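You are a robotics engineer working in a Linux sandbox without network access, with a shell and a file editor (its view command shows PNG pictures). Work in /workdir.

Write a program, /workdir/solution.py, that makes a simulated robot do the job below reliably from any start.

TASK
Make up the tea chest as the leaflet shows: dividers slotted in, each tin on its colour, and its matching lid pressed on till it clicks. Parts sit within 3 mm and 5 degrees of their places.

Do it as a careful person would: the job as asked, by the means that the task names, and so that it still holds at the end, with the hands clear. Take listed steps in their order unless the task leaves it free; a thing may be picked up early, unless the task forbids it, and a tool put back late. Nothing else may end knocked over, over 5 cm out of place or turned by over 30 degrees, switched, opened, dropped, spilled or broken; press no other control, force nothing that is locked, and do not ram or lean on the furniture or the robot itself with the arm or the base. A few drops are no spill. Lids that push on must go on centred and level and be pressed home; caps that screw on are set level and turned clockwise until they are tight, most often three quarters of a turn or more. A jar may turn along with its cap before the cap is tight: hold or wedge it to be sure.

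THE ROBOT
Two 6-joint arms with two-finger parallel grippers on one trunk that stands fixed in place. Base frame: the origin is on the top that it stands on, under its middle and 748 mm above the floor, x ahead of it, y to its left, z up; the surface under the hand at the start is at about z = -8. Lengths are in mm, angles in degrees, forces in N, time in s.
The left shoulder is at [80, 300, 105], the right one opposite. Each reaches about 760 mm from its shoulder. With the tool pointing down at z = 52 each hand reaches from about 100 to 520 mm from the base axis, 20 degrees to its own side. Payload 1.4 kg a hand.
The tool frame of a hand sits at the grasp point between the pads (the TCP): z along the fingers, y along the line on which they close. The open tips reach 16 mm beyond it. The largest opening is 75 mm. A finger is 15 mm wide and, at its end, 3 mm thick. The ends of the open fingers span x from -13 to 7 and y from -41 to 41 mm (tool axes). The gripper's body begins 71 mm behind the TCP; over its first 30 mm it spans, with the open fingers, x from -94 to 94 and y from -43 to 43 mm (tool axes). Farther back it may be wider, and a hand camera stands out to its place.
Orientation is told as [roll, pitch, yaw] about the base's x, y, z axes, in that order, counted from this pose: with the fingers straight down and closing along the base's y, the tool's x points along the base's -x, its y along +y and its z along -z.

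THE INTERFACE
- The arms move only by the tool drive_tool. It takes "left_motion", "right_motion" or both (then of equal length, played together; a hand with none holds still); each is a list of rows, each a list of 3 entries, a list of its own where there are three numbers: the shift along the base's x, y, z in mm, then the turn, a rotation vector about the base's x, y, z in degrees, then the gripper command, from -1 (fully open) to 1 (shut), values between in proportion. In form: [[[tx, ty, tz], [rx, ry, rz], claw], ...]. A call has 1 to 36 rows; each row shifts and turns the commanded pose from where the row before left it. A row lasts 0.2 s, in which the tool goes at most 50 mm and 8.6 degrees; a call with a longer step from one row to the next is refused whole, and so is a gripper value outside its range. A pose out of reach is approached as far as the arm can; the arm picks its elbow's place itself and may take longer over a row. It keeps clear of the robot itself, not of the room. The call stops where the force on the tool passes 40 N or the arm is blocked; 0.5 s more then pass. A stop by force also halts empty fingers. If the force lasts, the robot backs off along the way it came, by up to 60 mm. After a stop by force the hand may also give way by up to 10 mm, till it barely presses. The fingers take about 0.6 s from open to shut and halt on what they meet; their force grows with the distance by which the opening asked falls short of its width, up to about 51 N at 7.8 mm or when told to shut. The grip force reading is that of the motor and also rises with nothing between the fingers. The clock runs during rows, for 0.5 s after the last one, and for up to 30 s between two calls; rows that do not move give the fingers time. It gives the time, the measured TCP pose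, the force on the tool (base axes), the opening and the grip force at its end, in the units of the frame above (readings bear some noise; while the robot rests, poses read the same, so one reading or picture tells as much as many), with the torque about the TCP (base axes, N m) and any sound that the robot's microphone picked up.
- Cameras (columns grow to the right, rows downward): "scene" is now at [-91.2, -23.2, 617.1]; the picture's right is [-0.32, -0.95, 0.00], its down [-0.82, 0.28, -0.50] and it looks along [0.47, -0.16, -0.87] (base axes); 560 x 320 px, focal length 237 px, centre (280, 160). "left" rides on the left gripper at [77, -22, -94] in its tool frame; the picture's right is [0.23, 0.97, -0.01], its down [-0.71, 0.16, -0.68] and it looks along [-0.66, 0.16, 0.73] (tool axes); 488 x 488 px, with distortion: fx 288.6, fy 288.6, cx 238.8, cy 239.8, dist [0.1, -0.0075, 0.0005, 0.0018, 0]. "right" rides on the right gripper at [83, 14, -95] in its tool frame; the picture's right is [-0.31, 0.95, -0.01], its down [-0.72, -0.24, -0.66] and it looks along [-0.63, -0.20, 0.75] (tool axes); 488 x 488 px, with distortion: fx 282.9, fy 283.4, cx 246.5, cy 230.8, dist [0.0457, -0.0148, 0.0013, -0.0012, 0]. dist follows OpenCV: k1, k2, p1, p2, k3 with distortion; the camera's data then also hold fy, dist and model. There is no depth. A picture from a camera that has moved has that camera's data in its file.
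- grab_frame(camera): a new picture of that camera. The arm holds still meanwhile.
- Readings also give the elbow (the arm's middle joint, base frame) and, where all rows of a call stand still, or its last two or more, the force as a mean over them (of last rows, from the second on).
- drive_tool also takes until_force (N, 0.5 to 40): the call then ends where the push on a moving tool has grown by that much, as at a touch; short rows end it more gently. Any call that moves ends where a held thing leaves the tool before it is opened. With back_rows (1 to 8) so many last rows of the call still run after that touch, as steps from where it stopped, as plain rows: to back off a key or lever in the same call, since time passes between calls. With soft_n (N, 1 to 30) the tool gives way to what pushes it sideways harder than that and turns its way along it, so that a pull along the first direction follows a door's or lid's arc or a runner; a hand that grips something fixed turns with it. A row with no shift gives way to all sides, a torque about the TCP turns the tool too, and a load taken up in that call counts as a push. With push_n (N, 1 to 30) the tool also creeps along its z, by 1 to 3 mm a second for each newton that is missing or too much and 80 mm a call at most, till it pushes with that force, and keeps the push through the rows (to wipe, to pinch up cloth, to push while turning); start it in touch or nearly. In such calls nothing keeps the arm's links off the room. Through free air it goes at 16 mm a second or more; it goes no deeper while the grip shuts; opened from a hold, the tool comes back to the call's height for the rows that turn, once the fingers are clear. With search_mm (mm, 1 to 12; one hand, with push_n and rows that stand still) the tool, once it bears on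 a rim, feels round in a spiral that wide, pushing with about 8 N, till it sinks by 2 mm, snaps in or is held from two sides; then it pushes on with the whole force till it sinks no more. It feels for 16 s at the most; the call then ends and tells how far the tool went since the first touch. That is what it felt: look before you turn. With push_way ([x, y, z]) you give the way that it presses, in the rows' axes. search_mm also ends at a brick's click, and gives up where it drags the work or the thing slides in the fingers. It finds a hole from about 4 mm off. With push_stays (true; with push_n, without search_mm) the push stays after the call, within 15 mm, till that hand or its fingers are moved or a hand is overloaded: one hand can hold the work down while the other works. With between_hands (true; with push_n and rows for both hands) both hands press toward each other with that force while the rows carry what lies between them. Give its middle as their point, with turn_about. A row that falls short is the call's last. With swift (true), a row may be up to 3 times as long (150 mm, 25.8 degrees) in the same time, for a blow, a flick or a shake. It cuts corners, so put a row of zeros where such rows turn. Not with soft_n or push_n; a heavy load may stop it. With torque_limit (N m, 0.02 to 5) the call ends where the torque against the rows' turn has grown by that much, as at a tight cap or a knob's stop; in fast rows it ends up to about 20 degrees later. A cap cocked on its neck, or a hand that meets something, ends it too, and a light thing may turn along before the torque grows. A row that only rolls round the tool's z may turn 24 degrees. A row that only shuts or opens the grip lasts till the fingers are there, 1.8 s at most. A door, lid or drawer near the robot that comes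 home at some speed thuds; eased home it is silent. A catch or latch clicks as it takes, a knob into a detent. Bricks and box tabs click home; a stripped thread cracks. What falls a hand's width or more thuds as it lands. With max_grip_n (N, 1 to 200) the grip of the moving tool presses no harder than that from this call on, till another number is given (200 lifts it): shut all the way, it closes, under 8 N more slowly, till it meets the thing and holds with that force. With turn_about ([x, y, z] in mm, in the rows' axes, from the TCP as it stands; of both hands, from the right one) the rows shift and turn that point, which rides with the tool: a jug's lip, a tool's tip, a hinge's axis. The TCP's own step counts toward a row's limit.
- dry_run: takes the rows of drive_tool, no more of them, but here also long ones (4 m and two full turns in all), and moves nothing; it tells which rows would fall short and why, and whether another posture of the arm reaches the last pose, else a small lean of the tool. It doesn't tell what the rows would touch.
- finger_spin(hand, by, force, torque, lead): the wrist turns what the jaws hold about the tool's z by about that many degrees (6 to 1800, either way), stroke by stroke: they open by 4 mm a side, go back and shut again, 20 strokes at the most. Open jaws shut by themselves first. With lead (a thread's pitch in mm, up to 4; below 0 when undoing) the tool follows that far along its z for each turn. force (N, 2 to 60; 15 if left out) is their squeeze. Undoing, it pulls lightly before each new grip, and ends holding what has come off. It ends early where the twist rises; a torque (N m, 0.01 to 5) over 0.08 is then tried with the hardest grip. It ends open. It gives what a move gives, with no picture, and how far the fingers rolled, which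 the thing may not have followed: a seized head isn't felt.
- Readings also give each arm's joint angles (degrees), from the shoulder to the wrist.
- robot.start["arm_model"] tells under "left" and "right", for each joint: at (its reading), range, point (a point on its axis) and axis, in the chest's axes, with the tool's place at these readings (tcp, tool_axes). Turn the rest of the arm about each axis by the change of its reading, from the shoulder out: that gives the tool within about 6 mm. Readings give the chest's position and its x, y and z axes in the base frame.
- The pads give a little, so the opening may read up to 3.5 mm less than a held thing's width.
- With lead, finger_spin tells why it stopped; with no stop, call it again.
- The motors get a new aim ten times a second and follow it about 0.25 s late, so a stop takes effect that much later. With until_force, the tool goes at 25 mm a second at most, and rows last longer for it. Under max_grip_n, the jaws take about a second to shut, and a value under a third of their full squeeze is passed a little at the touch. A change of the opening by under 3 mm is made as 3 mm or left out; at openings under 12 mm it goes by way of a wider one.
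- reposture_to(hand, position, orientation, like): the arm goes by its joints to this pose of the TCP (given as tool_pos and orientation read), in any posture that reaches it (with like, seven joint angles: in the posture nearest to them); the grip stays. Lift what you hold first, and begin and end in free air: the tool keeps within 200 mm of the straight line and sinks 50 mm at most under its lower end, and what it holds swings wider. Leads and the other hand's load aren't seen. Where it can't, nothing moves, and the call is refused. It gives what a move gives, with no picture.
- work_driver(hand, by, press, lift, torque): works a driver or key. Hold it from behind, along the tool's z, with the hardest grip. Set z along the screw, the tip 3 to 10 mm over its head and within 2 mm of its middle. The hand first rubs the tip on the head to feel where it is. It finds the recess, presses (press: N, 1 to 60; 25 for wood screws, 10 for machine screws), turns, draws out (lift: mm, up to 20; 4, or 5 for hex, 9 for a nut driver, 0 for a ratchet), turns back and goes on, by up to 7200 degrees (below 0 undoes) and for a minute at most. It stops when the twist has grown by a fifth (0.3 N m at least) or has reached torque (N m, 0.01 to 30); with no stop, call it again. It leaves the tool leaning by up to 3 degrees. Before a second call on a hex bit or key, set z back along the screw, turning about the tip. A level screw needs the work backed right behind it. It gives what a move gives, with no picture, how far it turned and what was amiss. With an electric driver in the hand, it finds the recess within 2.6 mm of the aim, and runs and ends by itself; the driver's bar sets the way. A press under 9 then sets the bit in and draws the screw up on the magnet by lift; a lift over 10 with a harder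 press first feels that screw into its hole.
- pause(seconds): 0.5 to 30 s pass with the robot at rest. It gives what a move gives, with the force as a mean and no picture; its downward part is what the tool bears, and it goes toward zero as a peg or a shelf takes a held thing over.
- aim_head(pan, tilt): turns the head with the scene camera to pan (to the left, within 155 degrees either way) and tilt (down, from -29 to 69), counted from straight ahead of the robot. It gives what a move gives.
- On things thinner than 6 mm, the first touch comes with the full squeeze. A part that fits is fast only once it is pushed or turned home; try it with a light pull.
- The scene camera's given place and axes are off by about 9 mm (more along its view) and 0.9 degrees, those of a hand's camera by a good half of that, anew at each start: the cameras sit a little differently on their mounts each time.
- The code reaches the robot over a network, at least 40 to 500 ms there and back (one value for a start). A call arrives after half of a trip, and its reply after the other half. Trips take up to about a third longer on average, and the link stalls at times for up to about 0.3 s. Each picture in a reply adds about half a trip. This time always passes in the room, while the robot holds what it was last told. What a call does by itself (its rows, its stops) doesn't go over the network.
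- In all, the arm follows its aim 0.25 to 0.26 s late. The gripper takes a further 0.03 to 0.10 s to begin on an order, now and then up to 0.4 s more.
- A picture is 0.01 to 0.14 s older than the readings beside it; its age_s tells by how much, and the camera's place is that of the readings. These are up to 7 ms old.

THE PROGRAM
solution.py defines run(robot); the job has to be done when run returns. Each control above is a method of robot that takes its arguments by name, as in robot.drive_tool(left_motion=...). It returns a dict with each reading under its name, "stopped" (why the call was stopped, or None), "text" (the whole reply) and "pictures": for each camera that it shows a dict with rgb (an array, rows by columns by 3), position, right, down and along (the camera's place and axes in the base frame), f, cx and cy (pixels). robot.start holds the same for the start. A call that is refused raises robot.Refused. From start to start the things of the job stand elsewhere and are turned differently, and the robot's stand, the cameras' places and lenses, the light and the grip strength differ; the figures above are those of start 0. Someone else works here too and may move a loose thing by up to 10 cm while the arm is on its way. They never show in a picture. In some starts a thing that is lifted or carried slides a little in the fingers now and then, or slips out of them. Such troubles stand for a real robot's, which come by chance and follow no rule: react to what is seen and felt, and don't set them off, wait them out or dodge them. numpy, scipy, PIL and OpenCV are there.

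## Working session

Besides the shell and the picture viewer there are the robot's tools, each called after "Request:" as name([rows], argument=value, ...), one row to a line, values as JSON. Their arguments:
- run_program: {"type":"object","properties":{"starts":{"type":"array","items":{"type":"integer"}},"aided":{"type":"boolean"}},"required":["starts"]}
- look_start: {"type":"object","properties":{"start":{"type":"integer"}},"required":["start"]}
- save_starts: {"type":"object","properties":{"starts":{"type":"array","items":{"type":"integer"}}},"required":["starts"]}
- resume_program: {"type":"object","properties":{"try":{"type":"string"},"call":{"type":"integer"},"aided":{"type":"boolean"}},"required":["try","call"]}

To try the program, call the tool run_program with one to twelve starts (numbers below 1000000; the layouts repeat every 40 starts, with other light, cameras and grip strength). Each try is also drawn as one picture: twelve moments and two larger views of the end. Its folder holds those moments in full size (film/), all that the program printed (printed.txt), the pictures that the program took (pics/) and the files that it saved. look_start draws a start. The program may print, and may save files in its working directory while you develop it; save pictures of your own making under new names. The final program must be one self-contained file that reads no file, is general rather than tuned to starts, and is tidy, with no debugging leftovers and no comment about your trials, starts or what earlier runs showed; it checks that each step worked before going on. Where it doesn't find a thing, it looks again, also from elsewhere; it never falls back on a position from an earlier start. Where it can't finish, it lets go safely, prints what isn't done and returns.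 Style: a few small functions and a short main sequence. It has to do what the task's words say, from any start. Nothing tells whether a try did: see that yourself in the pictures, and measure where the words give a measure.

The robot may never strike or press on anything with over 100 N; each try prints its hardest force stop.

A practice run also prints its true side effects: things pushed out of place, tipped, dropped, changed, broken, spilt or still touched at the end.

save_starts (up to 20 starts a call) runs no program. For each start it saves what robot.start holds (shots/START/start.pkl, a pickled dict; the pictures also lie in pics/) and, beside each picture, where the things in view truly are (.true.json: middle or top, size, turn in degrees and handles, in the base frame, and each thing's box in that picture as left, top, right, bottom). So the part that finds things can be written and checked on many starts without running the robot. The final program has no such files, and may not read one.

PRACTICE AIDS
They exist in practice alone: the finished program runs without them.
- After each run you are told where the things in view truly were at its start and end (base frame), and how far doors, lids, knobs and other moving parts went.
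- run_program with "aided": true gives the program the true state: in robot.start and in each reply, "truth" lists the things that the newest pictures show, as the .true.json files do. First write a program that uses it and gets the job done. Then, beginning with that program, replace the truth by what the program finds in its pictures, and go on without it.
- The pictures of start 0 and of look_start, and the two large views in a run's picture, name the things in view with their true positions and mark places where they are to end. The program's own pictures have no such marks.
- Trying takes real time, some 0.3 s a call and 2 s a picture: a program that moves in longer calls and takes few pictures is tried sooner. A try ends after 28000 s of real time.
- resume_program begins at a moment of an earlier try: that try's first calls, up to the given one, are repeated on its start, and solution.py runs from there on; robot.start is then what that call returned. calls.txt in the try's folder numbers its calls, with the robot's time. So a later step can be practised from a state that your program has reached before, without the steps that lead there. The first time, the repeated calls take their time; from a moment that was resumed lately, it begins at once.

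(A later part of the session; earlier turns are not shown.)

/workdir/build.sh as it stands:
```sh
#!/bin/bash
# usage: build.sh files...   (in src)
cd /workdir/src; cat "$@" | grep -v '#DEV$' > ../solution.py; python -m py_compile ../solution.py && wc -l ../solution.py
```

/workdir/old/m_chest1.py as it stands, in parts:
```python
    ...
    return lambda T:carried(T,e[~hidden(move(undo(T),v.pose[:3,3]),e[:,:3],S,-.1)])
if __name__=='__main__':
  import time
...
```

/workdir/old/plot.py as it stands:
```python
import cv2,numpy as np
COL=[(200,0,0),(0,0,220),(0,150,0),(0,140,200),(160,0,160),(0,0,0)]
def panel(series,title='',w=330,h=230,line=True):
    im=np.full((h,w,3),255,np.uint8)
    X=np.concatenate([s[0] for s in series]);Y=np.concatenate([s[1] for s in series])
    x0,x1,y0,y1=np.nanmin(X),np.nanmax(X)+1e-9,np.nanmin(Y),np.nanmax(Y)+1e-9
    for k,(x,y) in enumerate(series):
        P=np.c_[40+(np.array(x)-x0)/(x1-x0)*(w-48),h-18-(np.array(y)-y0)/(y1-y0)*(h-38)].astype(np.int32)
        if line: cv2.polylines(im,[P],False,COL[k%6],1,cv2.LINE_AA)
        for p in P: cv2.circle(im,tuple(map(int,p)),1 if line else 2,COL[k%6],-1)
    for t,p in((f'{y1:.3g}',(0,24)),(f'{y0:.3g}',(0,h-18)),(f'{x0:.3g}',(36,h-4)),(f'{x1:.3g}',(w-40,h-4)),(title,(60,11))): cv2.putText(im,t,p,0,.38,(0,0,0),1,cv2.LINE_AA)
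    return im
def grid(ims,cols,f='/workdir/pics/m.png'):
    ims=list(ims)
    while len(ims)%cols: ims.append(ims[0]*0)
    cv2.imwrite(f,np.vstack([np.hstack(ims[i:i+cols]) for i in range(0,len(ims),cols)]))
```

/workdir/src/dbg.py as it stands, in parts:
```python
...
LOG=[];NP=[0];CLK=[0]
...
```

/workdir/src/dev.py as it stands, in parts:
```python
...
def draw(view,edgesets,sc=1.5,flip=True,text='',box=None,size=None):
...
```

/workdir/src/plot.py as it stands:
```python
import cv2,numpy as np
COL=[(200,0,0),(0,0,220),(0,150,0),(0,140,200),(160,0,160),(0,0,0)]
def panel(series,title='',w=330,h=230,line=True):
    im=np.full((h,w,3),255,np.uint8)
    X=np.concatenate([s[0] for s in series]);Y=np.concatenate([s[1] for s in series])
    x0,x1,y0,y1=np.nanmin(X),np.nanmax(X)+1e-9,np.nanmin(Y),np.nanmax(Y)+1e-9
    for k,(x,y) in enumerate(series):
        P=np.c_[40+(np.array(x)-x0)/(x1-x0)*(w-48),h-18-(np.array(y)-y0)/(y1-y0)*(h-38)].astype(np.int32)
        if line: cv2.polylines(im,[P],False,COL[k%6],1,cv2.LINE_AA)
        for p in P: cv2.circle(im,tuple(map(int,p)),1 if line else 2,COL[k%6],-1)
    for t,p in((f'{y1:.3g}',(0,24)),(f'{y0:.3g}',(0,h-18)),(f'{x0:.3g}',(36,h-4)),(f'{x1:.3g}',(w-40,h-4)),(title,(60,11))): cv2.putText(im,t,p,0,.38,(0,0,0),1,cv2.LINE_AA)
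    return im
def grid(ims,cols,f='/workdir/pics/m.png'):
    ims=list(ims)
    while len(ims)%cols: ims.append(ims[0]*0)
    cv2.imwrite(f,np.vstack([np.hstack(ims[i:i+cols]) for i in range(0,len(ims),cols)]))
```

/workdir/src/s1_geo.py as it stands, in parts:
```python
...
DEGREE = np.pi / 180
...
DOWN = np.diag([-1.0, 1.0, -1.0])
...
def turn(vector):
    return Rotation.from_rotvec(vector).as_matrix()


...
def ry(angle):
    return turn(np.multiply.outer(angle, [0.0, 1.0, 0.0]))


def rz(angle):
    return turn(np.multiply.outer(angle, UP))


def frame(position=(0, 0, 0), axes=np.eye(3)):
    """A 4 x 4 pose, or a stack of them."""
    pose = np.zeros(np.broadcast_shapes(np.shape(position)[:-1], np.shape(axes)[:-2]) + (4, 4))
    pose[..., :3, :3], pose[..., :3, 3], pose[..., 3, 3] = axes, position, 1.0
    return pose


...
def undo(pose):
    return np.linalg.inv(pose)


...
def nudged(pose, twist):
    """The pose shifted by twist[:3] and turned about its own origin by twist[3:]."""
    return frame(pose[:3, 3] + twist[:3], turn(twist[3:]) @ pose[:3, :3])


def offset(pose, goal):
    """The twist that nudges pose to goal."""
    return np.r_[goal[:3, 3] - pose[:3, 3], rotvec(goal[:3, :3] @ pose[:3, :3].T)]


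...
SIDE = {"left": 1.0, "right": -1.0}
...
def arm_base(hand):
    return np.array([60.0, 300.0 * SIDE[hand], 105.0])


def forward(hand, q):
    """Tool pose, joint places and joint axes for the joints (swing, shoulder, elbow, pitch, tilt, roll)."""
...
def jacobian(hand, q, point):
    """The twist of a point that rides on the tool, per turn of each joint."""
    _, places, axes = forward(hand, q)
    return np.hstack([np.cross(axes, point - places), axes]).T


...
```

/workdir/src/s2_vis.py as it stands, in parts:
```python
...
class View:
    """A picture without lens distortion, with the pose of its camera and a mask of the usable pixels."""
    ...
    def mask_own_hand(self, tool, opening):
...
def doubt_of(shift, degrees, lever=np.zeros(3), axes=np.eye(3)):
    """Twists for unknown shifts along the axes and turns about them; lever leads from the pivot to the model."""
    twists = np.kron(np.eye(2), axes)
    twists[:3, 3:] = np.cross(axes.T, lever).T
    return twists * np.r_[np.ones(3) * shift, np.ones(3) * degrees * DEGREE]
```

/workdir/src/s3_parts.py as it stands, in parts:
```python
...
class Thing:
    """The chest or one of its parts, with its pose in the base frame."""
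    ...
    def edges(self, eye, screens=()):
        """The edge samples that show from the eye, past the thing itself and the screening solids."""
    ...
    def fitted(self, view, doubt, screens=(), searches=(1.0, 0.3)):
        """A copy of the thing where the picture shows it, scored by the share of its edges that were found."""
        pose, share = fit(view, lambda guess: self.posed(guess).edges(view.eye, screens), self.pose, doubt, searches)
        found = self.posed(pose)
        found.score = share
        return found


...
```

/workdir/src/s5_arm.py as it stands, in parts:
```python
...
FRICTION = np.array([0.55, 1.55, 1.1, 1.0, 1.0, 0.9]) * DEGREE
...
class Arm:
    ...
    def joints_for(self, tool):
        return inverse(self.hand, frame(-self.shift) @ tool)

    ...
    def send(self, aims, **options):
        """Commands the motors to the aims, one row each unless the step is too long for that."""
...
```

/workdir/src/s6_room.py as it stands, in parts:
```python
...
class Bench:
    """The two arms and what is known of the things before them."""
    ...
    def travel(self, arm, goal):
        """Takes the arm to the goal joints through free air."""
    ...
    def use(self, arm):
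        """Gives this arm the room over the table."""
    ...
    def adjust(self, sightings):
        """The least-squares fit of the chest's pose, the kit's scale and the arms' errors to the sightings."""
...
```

View /workdir/pics/m.png

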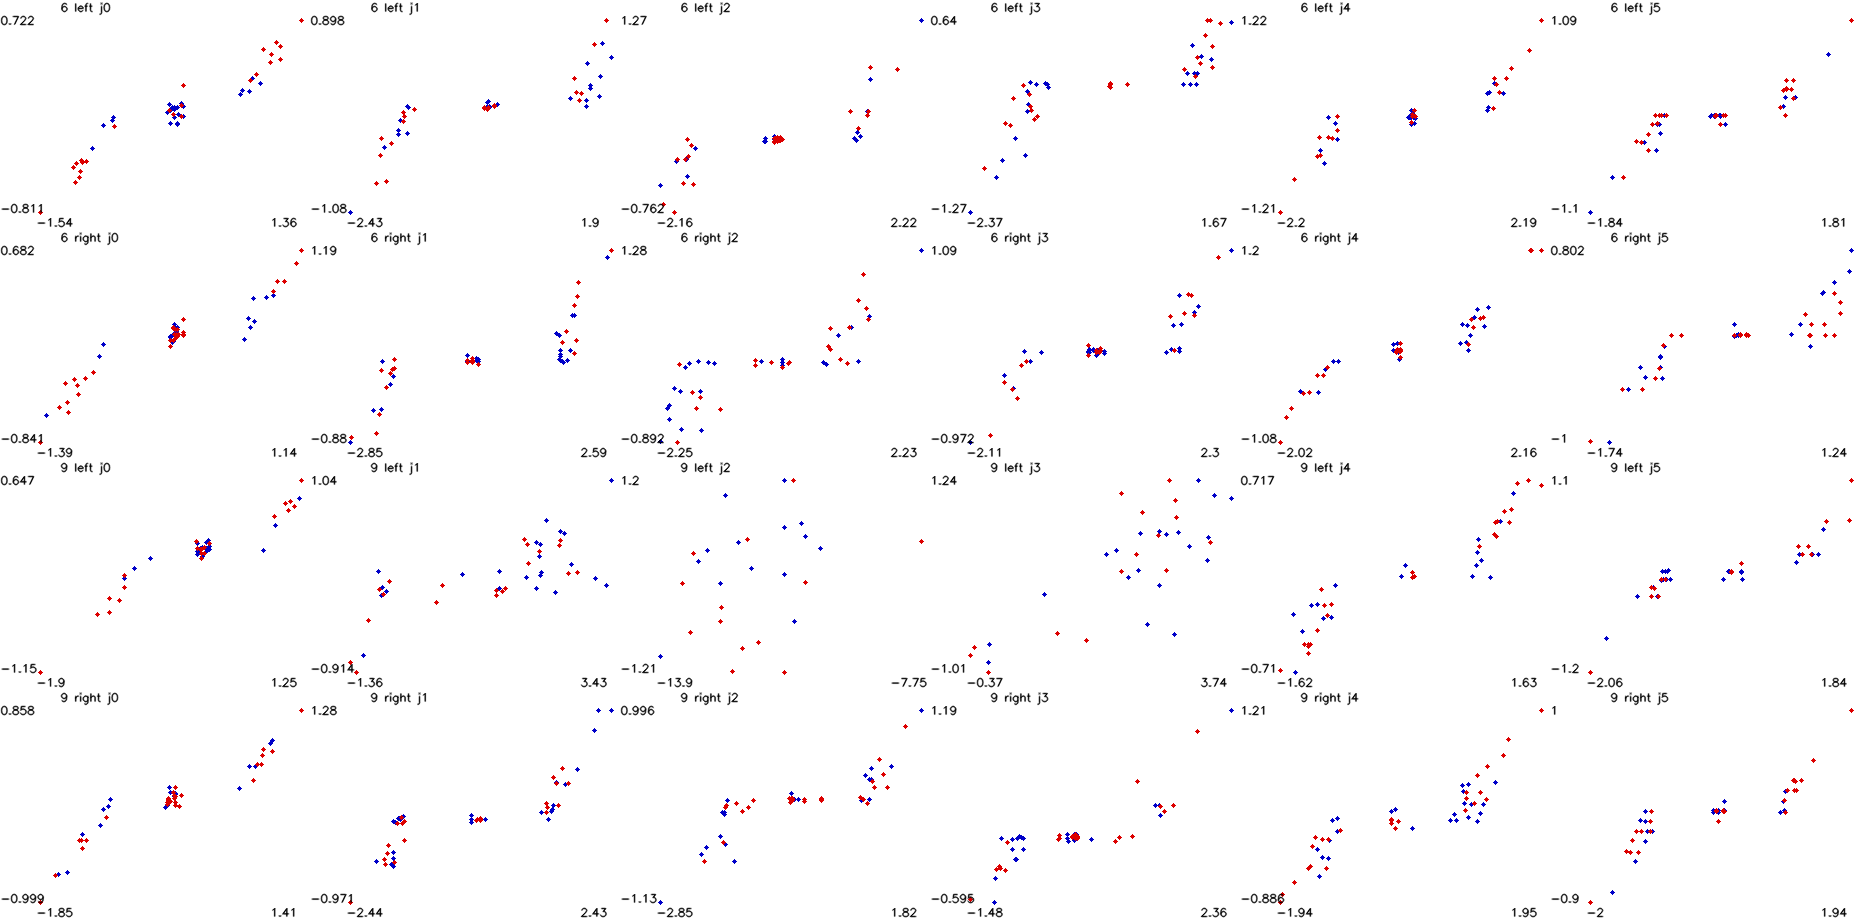

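```bash
cd /workdir/src; cat > t.py <<'E'
from dev import *
from s6_room import *
import sys
class R: pass
for s in (6,9):
    L=pickle.load(open(f'../runs/009_start{s}/log.pkl','rb'));r=R();r.start=pickle.load(open(f'../shots/{s}/start.pkl','rb'));Thing.scale=1;b=Bench(r)
    S=[l for l in L if l[0]=='sightings'][0][1]
    e=b.adjust({a:S[a.hand] for a in b.arms});print(e[:29]);print(np.c_[e[29:].reshape(-1,6)*[.7,.7,.7,.2,.2,.2],[(x[0]/DEGREE).round() for h in S for x in S[h]]])
E
python t.py; ls ../runs/009_start6/pics | head -5
cat > x2.py <<'E'
def run(robot):
    b=Bench(robot);rng=np.random.default_rng(0)
    for arm in b.arms[1:]:
        b.use(arm)
        T=frame(arm_base(arm.hand)+[450,60,20],rz(.13)@ry(-22*DEGREE)@DOWN)
        b.travel(arm,arm.joints_for(T));LOG.append(('mark',))
        for k in range(240):
            on=rng.random(6)<.7 if k%2 else np.arange(6)==(k//2)%6
            c=arm.motors+np.array([0,0,-.3,0,0,0])*DEGREE
            arm.send([c,c+on*rng.choice([-1,1],6)*(FRICTION*.9+rng.random(6)*1.3*DEGREE),c])
E
../build.sh s[1-6]_*.py x2.py dbg.py
```

```text
[-0.98 -0.41  0.29 -0.28  0.13 -0.67  0.03 -0.53  0.79  0.14 -0.65  0.63 -0.45  6.88 -0.33 -1.04  0.09 -0.43  0.09  0.52  0.75  0.83 -1.72  1.06 -2.16  4.76  0.42  1.1  -0.12]
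[[  -0.33    1.08    0.53   -0.33    0.16    0.18  -54.    -14.    111.     39.    -15.   -104.  ]
 [   0.18    0.28    0.72   -1.08    0.18    0.05  -58.     42.     33.     88.      2.   -103.  ]
 [  -0.78    1.8    -0.9    -0.35    0.53   -0.23  -13.     35.     43.     91.     42.    -90.  ]
 [   1.74   -0.24   -2.24   -0.41    0.1    -0.67  -10.    -33.    109.     78.     40.    -15.  ]
 [   0.82   -2.49    1.26   -0.1     0.2    -0.16  -42.     10.     80.     91.     -4.     45.  ]
 [  -0.09    0.67   -0.26    0.33   -0.08    0.15   -4.    -24.    100.     69.     22.     95.  ]
 [  -0.98   -2.08    0.11    0.12    0.25    0.32  -47.    -29.    125.     43.    -37.     96.  ]
 [   2.72   -4.89    0.37    0.63    0.66    0.75   48.    -14.    100.     55.      9.    -96.  ]
 [  -0.68   -3.08    4.26    0.85    0.23    0.85   69.     28.     61.     87.     34.    -44.  ]
 [  -5.92   -0.73   -0.3    -0.31   -0.19   -0.11   18.     24.     63.     86.    -32.      0.  ]
 [  -4.35    0.82   -0.01    0.15   -0.78   -0.01   50.     25.     50.     88.      5.     27.  ]
 [   3.9     2.76   -4.4    -0.68    1.11   -1.14   67.     10.     87.     37.     16.     89.  ]
 [  -0.86    0.4     5.12   -0.76    0.16    0.2    39.     -7.    105.     42.    -41.     99.  ]
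 [   7.45    0.78   -7.38    0.05   -0.24   -0.56   67.     47.     21.     76.     19.    104.  ]]
[-0.92 -0.9  -0.15 -0.54 -0.18  0.26  1.33 -0.73 -0.22  0.33  0.23 -0.67  0.37  2.71 -0.62  0.98  0.62 -3.24  0.15  1.62 -0.28 -0.77  0.81 -0.11 -0.64 -1.41  0.72 -0.87 -0.61]
[[  -0.22    0.89   -0.82    0.27    0.04    0.13  -22.      2.     87.     66.     45.   -105.  ]
 [  -0.33    1.06    0.52   -0.61    0.46   -0.21  -58.     46.     22.     95.     16.    -77.  ]
 [   4.17   -1.54   -0.39   -0.34    0.07   -0.24  -56.     14.     73.     56.     11.    -72.  ]
 [  -2.79   -1.4    -0.64   -0.22    0.01   -0.04  -20.     27.     62.     96.     43.    -25.  ]
 [   1.41    0.92    0.56   -0.02   -0.19    0.18  -35.     27.     38.     86.      3.     41.  ]
 [   0.58   -0.9    -0.4     0.19    1.01    0.27  -71.      5.     84.     69.    -42.    100.  ]
 [  -1.22    0.21    1.17   -0.08    0.46   -0.08  -68.     39.     45.     82.    -38.    105.  ]
 [   0.09   -0.46    2.07   -0.02    0.58   -0.1    29.    -26.    116.     47.     32.   -101.  ]
 [   0.2    -2.44    0.82    0.18   -0.02    0.22   12.     36.     45.     94.     10.    -95.  ]
 [  -0.91   -1.43   -1.33   -0.11   -0.41    0.07    6.     -6.     83.     90.     -2.    -24.  ]
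 [   1.75    0.67   -1.08    1.05    0.15    0.31   64.      6.     76.     91.     35.     10.  ]
 [   1.74    0.19   -1.98   -0.01    0.62   -0.66   44.     -9.     95.     51.     -2.     79.  ]
 [  -0.63    1.32    2.21   -0.79    2.25   -0.06   11.    -33.    126.     45.    -41.     82.  ]
 [  -3.56    1.73    0.05   -0.1    -0.39   -0.02    7.     26.     61.     79.    -34.    101.  ]]
000_left.json
000_left.png
000_right.json
000_right.png
000_scene.json
1002 ../solution.py
```

Request:
run_program(starts=[6,9], aided=true)

```text
start 6: the program ran to its end; ended at 305 s after 247 calls; force stops 0; side effects: none; picture: runs/010_start6/film.png
truly, at the start (base frame, mm): long divider middle [275.0, 52.0, 23.0], turned 94.0 degrees; short divider middle [216.0, 186.0, 23.0], turned 94.0 degrees; short divider middle [227.0, 48.0, 23.0], turned 94.0 degrees; short divider middle [254.0, -88.0, 23.0], turned 94.0 degrees; black tea tin middle [458.0, 386.0, 32.0], turned -83.0 degrees; yellow tea tin middle [293.0, 323.0, 32.0], turned 173.0 degrees; blue tea tin middle [285.0, 231.0, 32.0], turned 153.0 degrees; orange tea tin middle [444.0, 264.0, 32.0], turned 41.0 degrees; green tea tin middle [329.0, 452.0, 22.0], turned 15.0 degrees; white tea tin middle [354.0, 298.0, 32.0], turned -12.0 degrees; black tin lid middle [331.0, -377.0, -1.0], turned -175.0 degrees; yellow tin lid middle [466.0, -286.0, 10.0], turned 42.0 degrees; blue tin lid middle [339.0, -263.0, 10.0], turned -141.0 degrees; red tin lid middle [299.0, -178.0, 10.0], turned 158.0 degrees; orange tin lid middle [482.0, -372.0, -1.0], turned -123.0 degrees; green tin lid middle [192.0, -80.0, 10.0], turned -163.0 degrees
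truly, at the end (base frame, mm): long divider middle [275.0, 52.0, 23.0], turned 94.0 degrees; short divider middle [216.0, 186.0, 23.0], turned 94.0 degrees; short divider middle [227.0, 48.0, 23.0], turned 94.0 degrees; short divider middle [254.0, -88.0, 23.0], turned 94.0 degrees; black tea tin middle [458.0, 386.0, 32.0], turned -83.0 degrees; yellow tea tin middle [293.0, 323.0, 32.0], turned 173.0 degrees; blue tea tin middle [285.0, 231.0, 32.0], turned 153.0 degrees; red tea tin middle [247.0, 452.0, 22.0], turned -104.0 degrees; orange tea tin middle [444.0, 264.0, 32.0], turned 41.0 degrees; green tea tin middle [329.0, 452.0, 22.0], turned 15.0 degrees; white tea tin middle [354.0, 298.0, 32.0], turned -12.0 degrees; purple tea tin middle [132.0, 361.0, 22.0], turned 9.0 degrees; yellow tin lid middle [466.0, -286.0, 10.0], turned 42.0 degrees; blue tin lid middle [339.0, -263.0, 10.0], turned -141.0 degrees; red tin lid middle [299.0, -178.0, 10.0], turned 158.0 degrees; green tin lid middle [192.0, -80.0, 10.0], turned -163.0 degrees
calls 247 pics 0 real 190 cpu 2 clock 305.1

start 9: the program ran to its end; ended at 299 s after 247 calls; force stops 0; side effects: none; picture: runs/010_start9/film.png
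truly, at the start (base frame, mm): long divider middle [331.0, -161.0, 29.0], turned 104.0 degrees; short divider middle [248.0, -32.0, 29.0], turned 75.0 degrees; short divider middle [282.0, -173.0, 29.0], turned 104.0 degrees; short divider middle [316.0, -313.0, 29.0], turned -46.0 degrees; black tea tin middle [277.0, 194.0, 39.0], turned 95.0 degrees; yellow tea tin middle [335.0, 291.0, 19.0], turned 6.0 degrees; blue tea tin middle [303.0, 17.0, 39.0], turned 110.0 degrees; red tea tin middle [127.0, 119.0, 19.0], turned 106.0 degrees; orange tea tin middle [440.0, 33.0, 39.0], turned 107.0 degrees; green tea tin middle [235.0, 250.0, 19.0], turned 14.0 degrees; white tea tin middle [472.0, 137.0, 39.0], turned 113.0 degrees; purple tea tin middle [313.0, 91.0, 39.0], turned 71.0 degrees; black tin lid middle [394.0, -357.0, 15.0], turned -89.0 degrees; yellow tin lid middle [564.0, -337.0, 15.0], turned -135.0 degrees; blue tin lid middle [372.0, -635.0, 4.0], turned 163.0 degrees; red tin lid middle [488.0, -397.0, 15.0], turned -65.0 degrees
truly, at the end (base frame, mm): long divider middle [331.0, -161.0, 29.0], turned 104.0 degrees; short divider middle [248.0, -32.0, 29.0], turned 75.0 degrees; short divider middle [282.0, -173.0, 29.0], turned 104.0 degrees; short divider middle [316.0, -313.0, 29.0], turned -46.0 degrees; black tea tin middle [277.0, 194.0, 39.0], turned 95.0 degrees; yellow tea tin middle [335.0, 291.0, 19.0], turned 6.0 degrees; blue tea tin middle [303.0, 17.0, 39.0], turned 110.0 degrees; red tea tin middle [127.0, 119.0, 19.0], turned 106.0 degrees; orange tea tin middle [440.0, 33.0, 39.0], turned 107.0 degrees; green tea tin middle [235.0, 250.0, 19.0], turned 14.0 degrees; white tea tin middle [472.0, 137.0, 39.0], turned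 113.0 degrees; purple tea tin middle [313.0, 91.0, 39.0], turned 71.0 degrees; black tin lid middle [394.0, -357.0, 15.0], turned -89.0 degrees; yellow tin lid middle [564.0, -337.0, 15.0], turned -135.0 degrees; blue tin lid middle [372.0, -635.0, 4.0], turned 163.0 degrees; tea chest middle [448.0, -133.0, 29.0], turned -76.0 degrees
calls 247 pics 0 real 183 cpu 2 clock 298.7
```

```bash
cd /workdir/src; cat > t_cal.py <<'E'
from dev import *
from s6_room import *
import sys
D=DEGREE
def go(run,s,pri,show=False):
    L=pickle.load(open(f'../runs/{run}_start{s}/log.pkl','rb'));S=[l for l in L if l[0]=='sightings'][0][1]
    last={l[2]:l[3] for l in L if l[0]=='look'};ch=last['left']['chest'];sc=last['left']['scale']
    own=np.r_[np.array([.5,1,1,2.5,1.5,2])*D,np.ones(3)*pri['rot']*D,[pri['base']]*3,[pri['ms']]*3,[pri['br']*D]*2,np.ones(6)*pri['gain'],np.ones(5)*pri['grav']*D]
    sp=np.r_[20,20,20,3*D,.03,own,own]
    def f(x):
        v=x*sp;E=[x];C=nudged(ch,np.r_[v[:3],0,0,v[3]])
        for h,o in zip(SIDE,v[5:].reshape(2,-1)):
            q=np.array([a[0] for a in S[h]]);seen=np.array([frame(a[1][:3,3]*(sc+v[4])/a[2],a[1][:3,:3]) for a in S[h]])
            T,pl,ax=forward(h,q);com=T[:,:3,3]+T[:,:3,:3]@[-35,0,-110];tq=np.cross(ax,com[:,None]-pl)[...,2][:,1:]/[400,250,100,60,10]
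            T=frame(o[9:12],turn([*o[15:17],0]))@forward(h,q+o[:6]+o[17:23]*(q-[0,.2,1.3,1.2,0,0])-np.c_[0*q[:,0],tq*o[23:28]])[0]@frame(o[12:15],turn(o[6:9]))@last[h]['mount']@seen
            E+=[offset(C,t)/np.repeat([.7,.2*D],3) for t in T]
        return np.concatenate(E)
    r=least_squares(f,sp*0,loss='soft_l1',f_scale=2.);v=r.x*sp;e=r.fun[len(sp):].reshape(-1,6)*[.7,.7,.7,.2,.2,.2]
    print(s,'cost',round(r.cost),np.sqrt((e**2).mean(0)),ch[:3,3]+v[:3],round(sc+v[4],4))
    if show:
        for o in v[5:].reshape(2,-1): print('   bias',o[:6]/D,'rot',o[6:9]/D,'base',o[9:12],'ms',o[12:15],'br',o[15:17]/D,'gain%',o[17:23]*100,'grav',o[23:]/D)
    return e
if __name__=='__main__':
  base=dict(rot=3,base=2,ms=1e-3,br=1e-3,gain=1e-6,grav=1e-4)
  for ch in ({},dict(ms=5),dict(br=1),dict(gain=.02),dict(grav=1),dict(ms=5,br=1,gain=.02,grav=1)):
    print(ch)
    for s in (6,9): go('009',s,{**base,**ch},len(ch)!=1)
E
python t_cal.py
cat > t.py <<'E'
from dev import *
ims=[]
for s in (6,9):
    L=pickle.load(open(f'../runs/010_start{s}/log.pkl','rb'))
    S=[l for l in L if l[0]=='send'][-240:]
    A=np.array([l[3][-2]-l[2] for l in S])/DEGREE;D=np.array([l[4]-l[2] for l in S])/DEGREE
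    for j in range(6): ims.append(panel([(A[1::2,j],D[1::2,j]),(A[::2,j],D[::2,j])],f'{s} j{j}',500,260,False))
grid(ims,3)
E
python t.py
```

```text
{}
6 cost 168 [4.52 1.17 2.63 0.31 0.42 0.31] [385.7   59.51   9.73] 1.0036
   bias [ 0.2   0.23 -0.64  2.04  0.28  2.76] rot [ 0.01 -0.01 -0.29] base [ 0.1  -0.84 -2.31] ms [-0.  0. -0.] br [ 0. -0.] gain% [-0.  0. -0.  0.  0. -0.] grav [ 0.  0.  0. -0.  0.]
   bias [-0.06  0.27  0.53  1.51  1.34  0.01] rot [ 0.07 -0.02 -0.78] base [-0.1   0.84  2.31] ms [-0.  0. -0.] br [-0. -0.] gain% [ 0. -0.  0.  0. -0. -0.] grav [-0. -0.  0.  0.  0.]
9 cost 116 [1.4  1.19 0.76 0.38 0.85 0.19] [ 449.82 -136.48   11.42] 1.0566
   bias [ 0.15  1.03 -0.98  0.06  0.56  1.49] rot [-0.03 -0.    0.12] base [-0.91  1.26  0.11] ms [-0.  0. -0.] br [ 0. -0.] gain% [-0.  0. -0. -0.  0.  0.] grav [ 0.  0.  0. -0. -0.]
   bias [-1.26 -0.26  0.92  0.41 -1.13 -0.12] rot [-0.03 -0.01  0.95] base [ 0.91 -1.25 -0.11] ms [ 0. -0. -0.] br [-0. -0.] gain% [-0.  0.  0.  0. -0. -0.] grav [ 0. -0. -0.  0.  0.]
{'ms': 5}
6 cost 155 [3.91 0.94 2.65 0.3  0.42 0.31] [384.05  56.71  12.92] 0.9994
9 cost 112 [1.22 1.13 0.89 0.36 0.84 0.21] [ 449.55 -137.62   11.9 ] 1.0609
{'br': 1}
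6 cost 157 [4.25 1.09 3.11 0.28 0.38 0.27] [384.01  59.57  12.06] 1.0036
9 cost 83 [1.08 0.8  0.85 0.22 0.74 0.18] [ 446.5  -134.93   14.12] 1.0554
{'gain': 0.02}
6 cost 153 [3.93 1.06 2.3  0.28 0.43 0.3 ] [384.36  59.02   8.53] 1.0056
9 cost 91 [1.44 0.77 0.53 0.35 0.7  0.17] [ 448.6  -135.43   11.  ] 1.0583
{'grav': 1}
6 cost 157 [4.53 1.12 1.34 0.41 0.47 0.27] [385.53  60.5    9.51] 1.0035
9 cost 101 [1.23 0.93 0.72 0.38 0.78 0.17] [ 448.74 -135.6    10.03] 1.0556
{'ms': 5, 'br': 1, 'gain': 0.02, 'grav': 1}
6 cost 106 [2.79 0.83 1.09 0.16 0.28 0.18] [378.22  54.72  13.71] 0.9951
   bias [-0.36  0.23 -0.11  1.56  0.62  0.75] rot [0.23 0.31 1.31] base [-1.51 -2.94 -0.14] ms [-2.36  1.4   1.53] br [ 0.14 -1.01] gain% [-0.12  0.1  -0.63  0.2  -0.62 -0.41] grav [ 0.01  0.33  0.49  0.24 -0.71]
   bias [-0.67  3.33  4.84 -0.13  0.77 -0.11] rot [-0.01 -0.09 -0.09] base [1.6  3.03 0.1 ] ms [ 1.18 -0.52 -6.58] br [-0.44 -0.78] gain% [ 1.1   2.21 -2.23 -0.2  -1.01  0.42] grav [-5.07 -1.22  0.91 -0.76  0.87]
9 cost 54 [1.04 0.43 0.66 0.15 0.56 0.12] [ 442.05 -133.36   15.92] 1.0482
   bias [-0.17  0.91  0.87 -0.62  0.73  0.33] rot [0.13 0.06 0.63] base [-1.09 -0.02  0.07] ms [-0.91  0.4  -1.88] br [-0.31 -1.33] gain% [-0.17  0.32 -1.28 -1.27  0.37 -0.08] grav [-0.21 -0.06 -0.02  0.45 -0.59]
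   bias [-0.75  1.03  1.2   0.42 -1.25  0.3 ] rot [-0.23  0.17  0.75] base [ 1.18 -0.01 -0.12] ms [-0.92 -0.23 -0.44] br [ 0.14 -1.6 ] gain% [ 0.11  2.2   0.57  0.29 -0.27 -0.02] grav [-0.64  0.41 -0.18  0.36 -0.02]
```

View /workdir/pics/m.png

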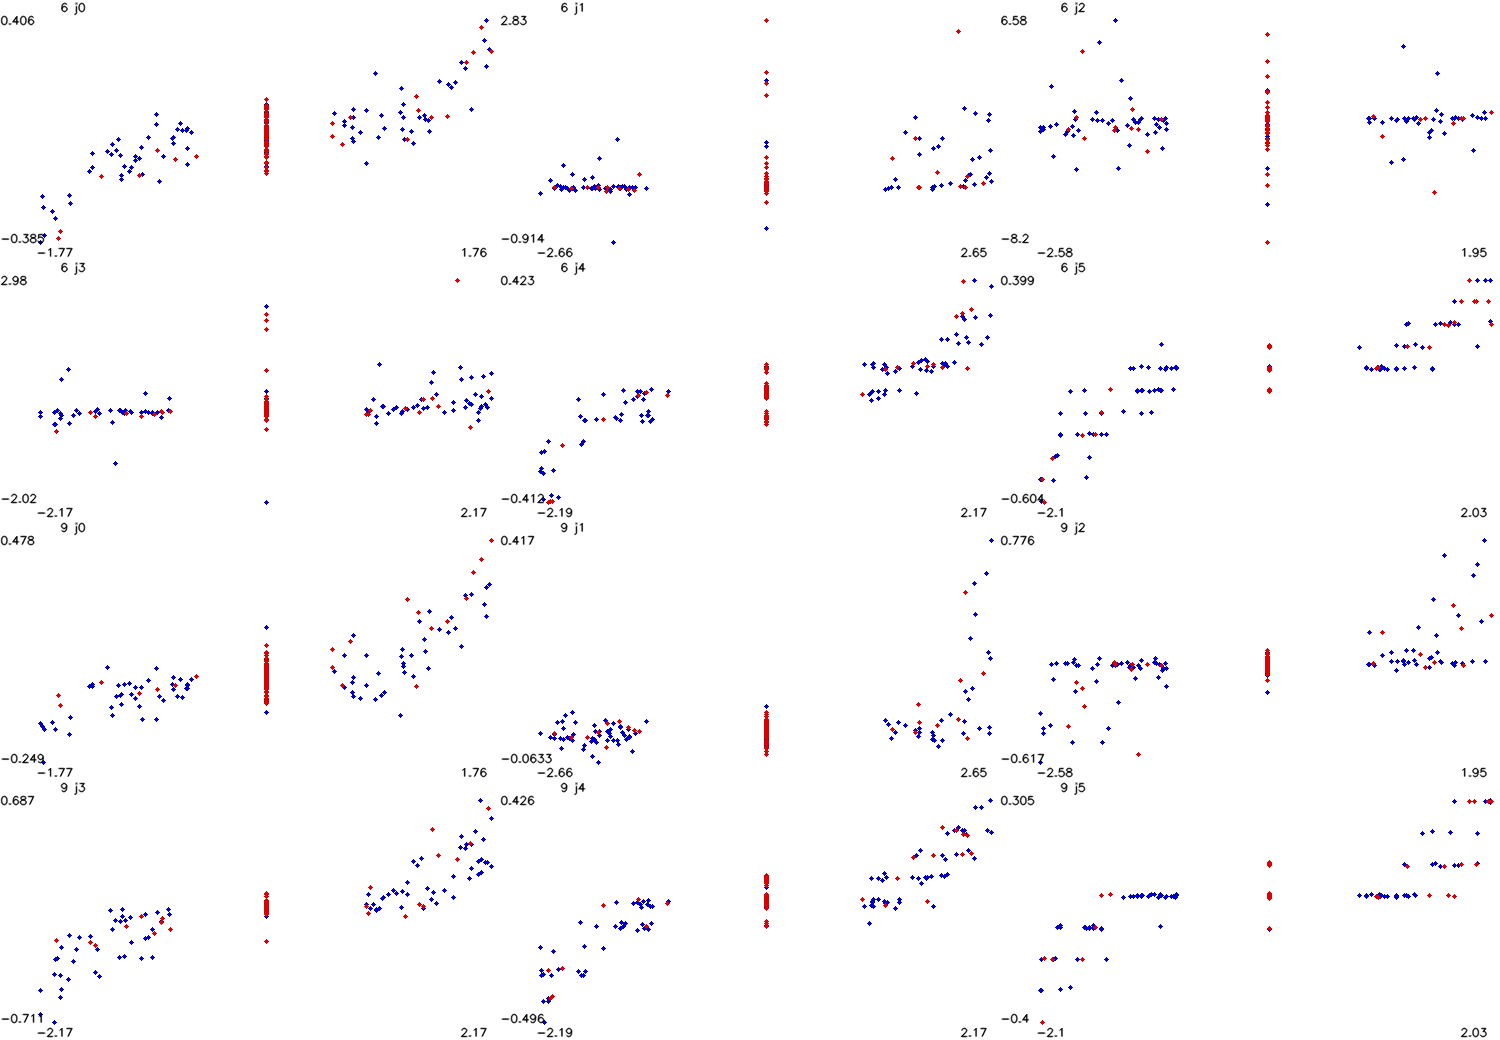

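```bash
cd /workdir/src; cat >> dev.py <<'E'

from PIL import Image
def load_view(run,n):
    d=f'/workdir/runs/{run}';L=LOGS.setdefault(run,None) or pickle.load(open(d+'/log.pkl','rb'));LOGS[run]=L
    _,_,h,i=[l for l in L if l[0]=='look' and l[1]==n][0]
    f=sorted(glob.glob(d+'/pics/*_*.png'));f=[x for x in f if not x.split('/')[-1].startswith('000')][n-1]
    p=json.load(open(f[:-4]+'.json'));p['rgb']=np.array(Image.open(f).convert('RGB'));v=View(p);v.pose=i['pose'];v.grey=i['grey'];v.info=i;v.hand=h
    Thing.scale=i['scale'];v.mask_own_hand(i['tool'],i['opening']);return v
LOGS={}
E
ls ../runs/009_start6/pics | sed -n 7,10p; cat ../runs/009_start6/pics/001_left.json; cat > t.py <<'E'
from dev import *
ims=[]
for n in range(7,15):
    v=load_view('009_start6',n);c=Thing('chest',v.info['chest']);f=c.fitted(v,doubt_of(9,2,c.pose[:3,3]-v.eye))
    ims.append(draw(v,[f.edges(v.eye)],1,True,f'{n} {f.score:.2f}'))
grid(ims,4)
E
python t.py
```

```text
011_left.json
011_left.png
015_left.json
015_left.pngcat: ../runs/009_start6/pics/001_left.json: No such file or directory
```

View /workdir/pics/m.png

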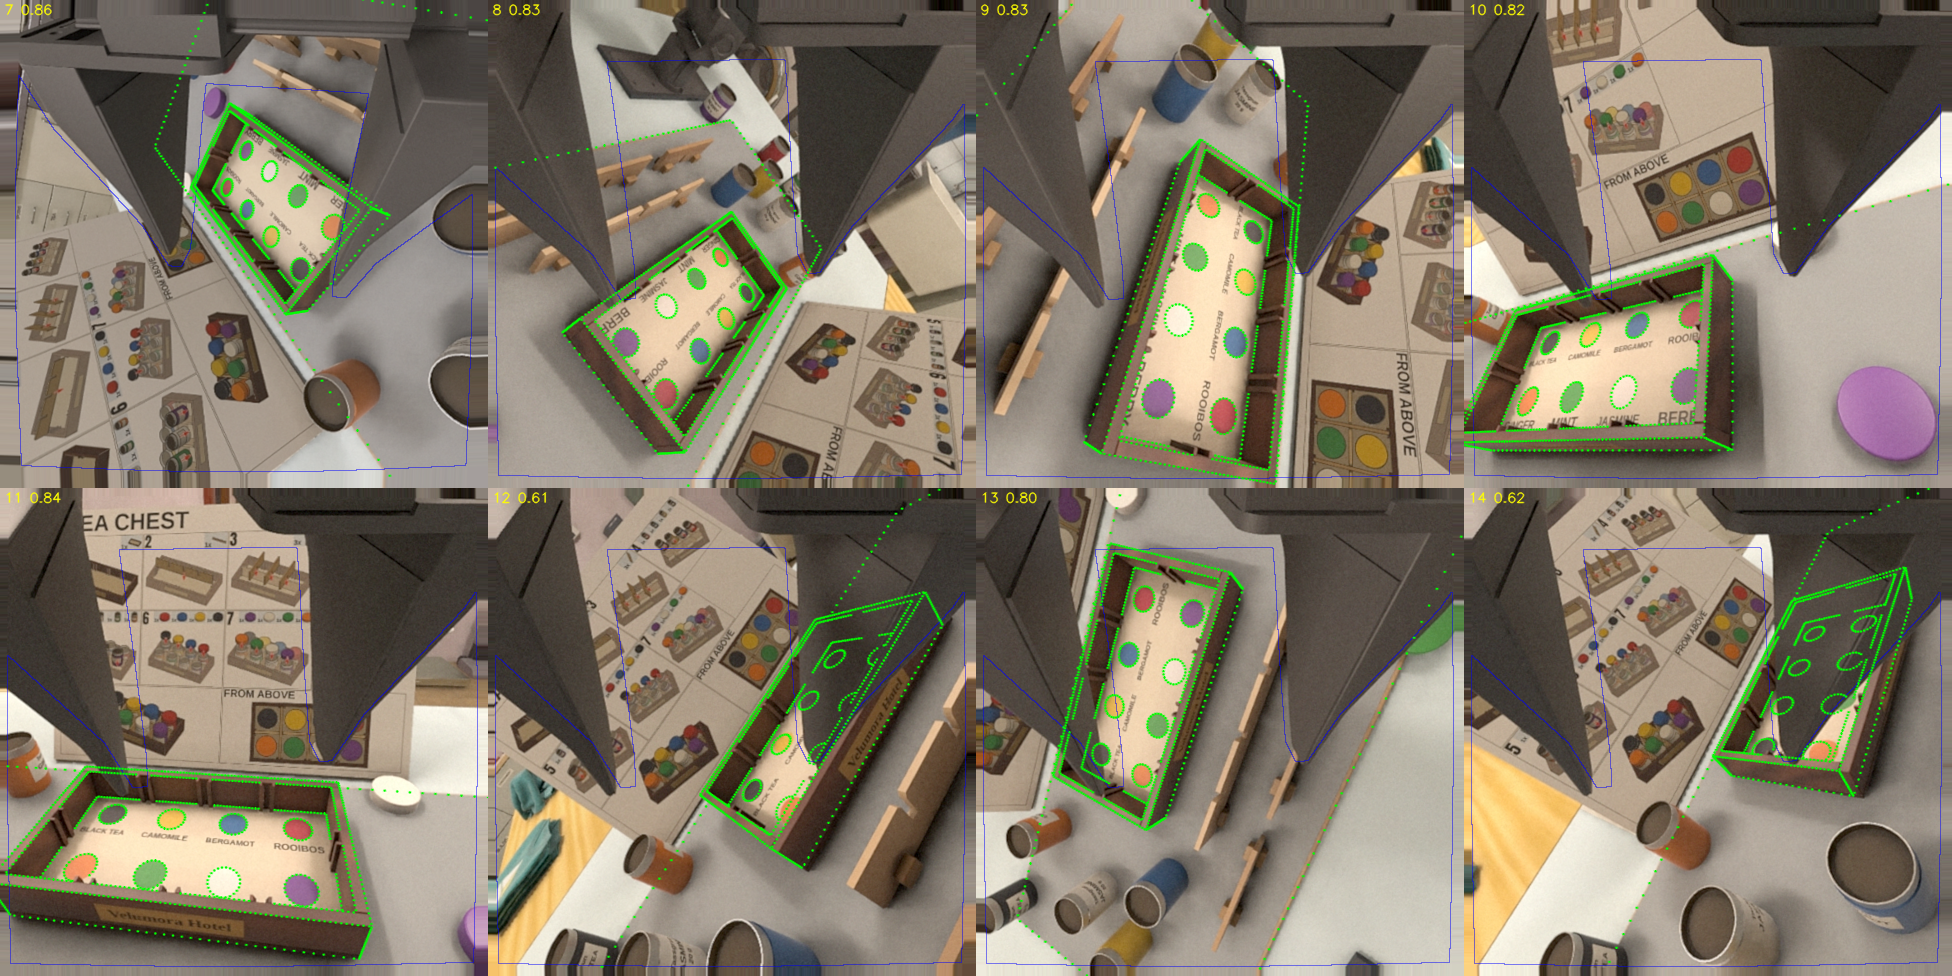

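```bash
cd /workdir; cat runs/009_start6/pics/011_left.json; ls runs/009_start6/pics | wc -l
```

```text
{"position": [202.5, -43.0, 233.5], "right": [-0.7189, 0.2009, -0.6654], "down": [-0.0482, 0.9407, 0.336], "along": [0.6934, 0.2737, -0.6666], "f": 275.7, "cx": 237.0, "cy": 238.6, "fy": 276.0, "dist": [0.1, -0.0266, -0.0018, -0.001, 0], "model": "radial", "age_s": 0.102}146
```

```bash
cd /workdir/src; cat > t.py <<'E'
from dev import *
ims=[]
for run,rng in (('009_start6',range(15,43)),('009_start6',range(43,71)),('009_start9',range(15,43))):
    E=[];M=[];Q=[];sh=[]
    for n in rng:
        v=load_view(run,n);c=Thing('chest',v.info['chest']);f=c.fitted(v,doubt_of(9,2,c.pose[:3,3]-v.eye));sh.append(f.score)
        T=c.pose@undo(f.pose)@v.info['tool'];e=offset(v.info['tool'],T);E.append(e)
        dq=np.linalg.solve(jacobian(v.hand,v.info['q'],T[:3,3]),e);Q.append(v.info['q']+dq-v.info['motors']);M.append(v.info['q']-v.info['motors'])
    E,Q,M=map(np.array,(E,Q,M));k=[1,1,1,57.3,57.3,57.3];print(run,min(sh),E.mean(0)*k,E.std(0)*k)
    for j in range(6): ims.append(panel([((M[:,j]-M[:,j].mean())/DEGREE,(Q[:,j]-Q[:,j].mean())/DEGREE)],f'j{j}',300,200,False))
grid(ims,6)
E
python t.py
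```

```text
009_start6 0.8270867487152574 [ 1.22 -0.34 -0.51 -0.35  0.31  0.06] [0.94 0.7  0.39 0.1  0.11 0.15]
009_start6 0.8273128182331985 [-0.71 -0.28  0.02  0.2   0.3  -0.1 ] [0.79 0.9  0.29 0.1  0.1  0.18]
009_start9 0.8509588537910603 [ 0.25  1.24 -0.13 -0.57  0.43 -0.  ] [0.44 0.94 0.28 0.1  0.09 0.16]
```

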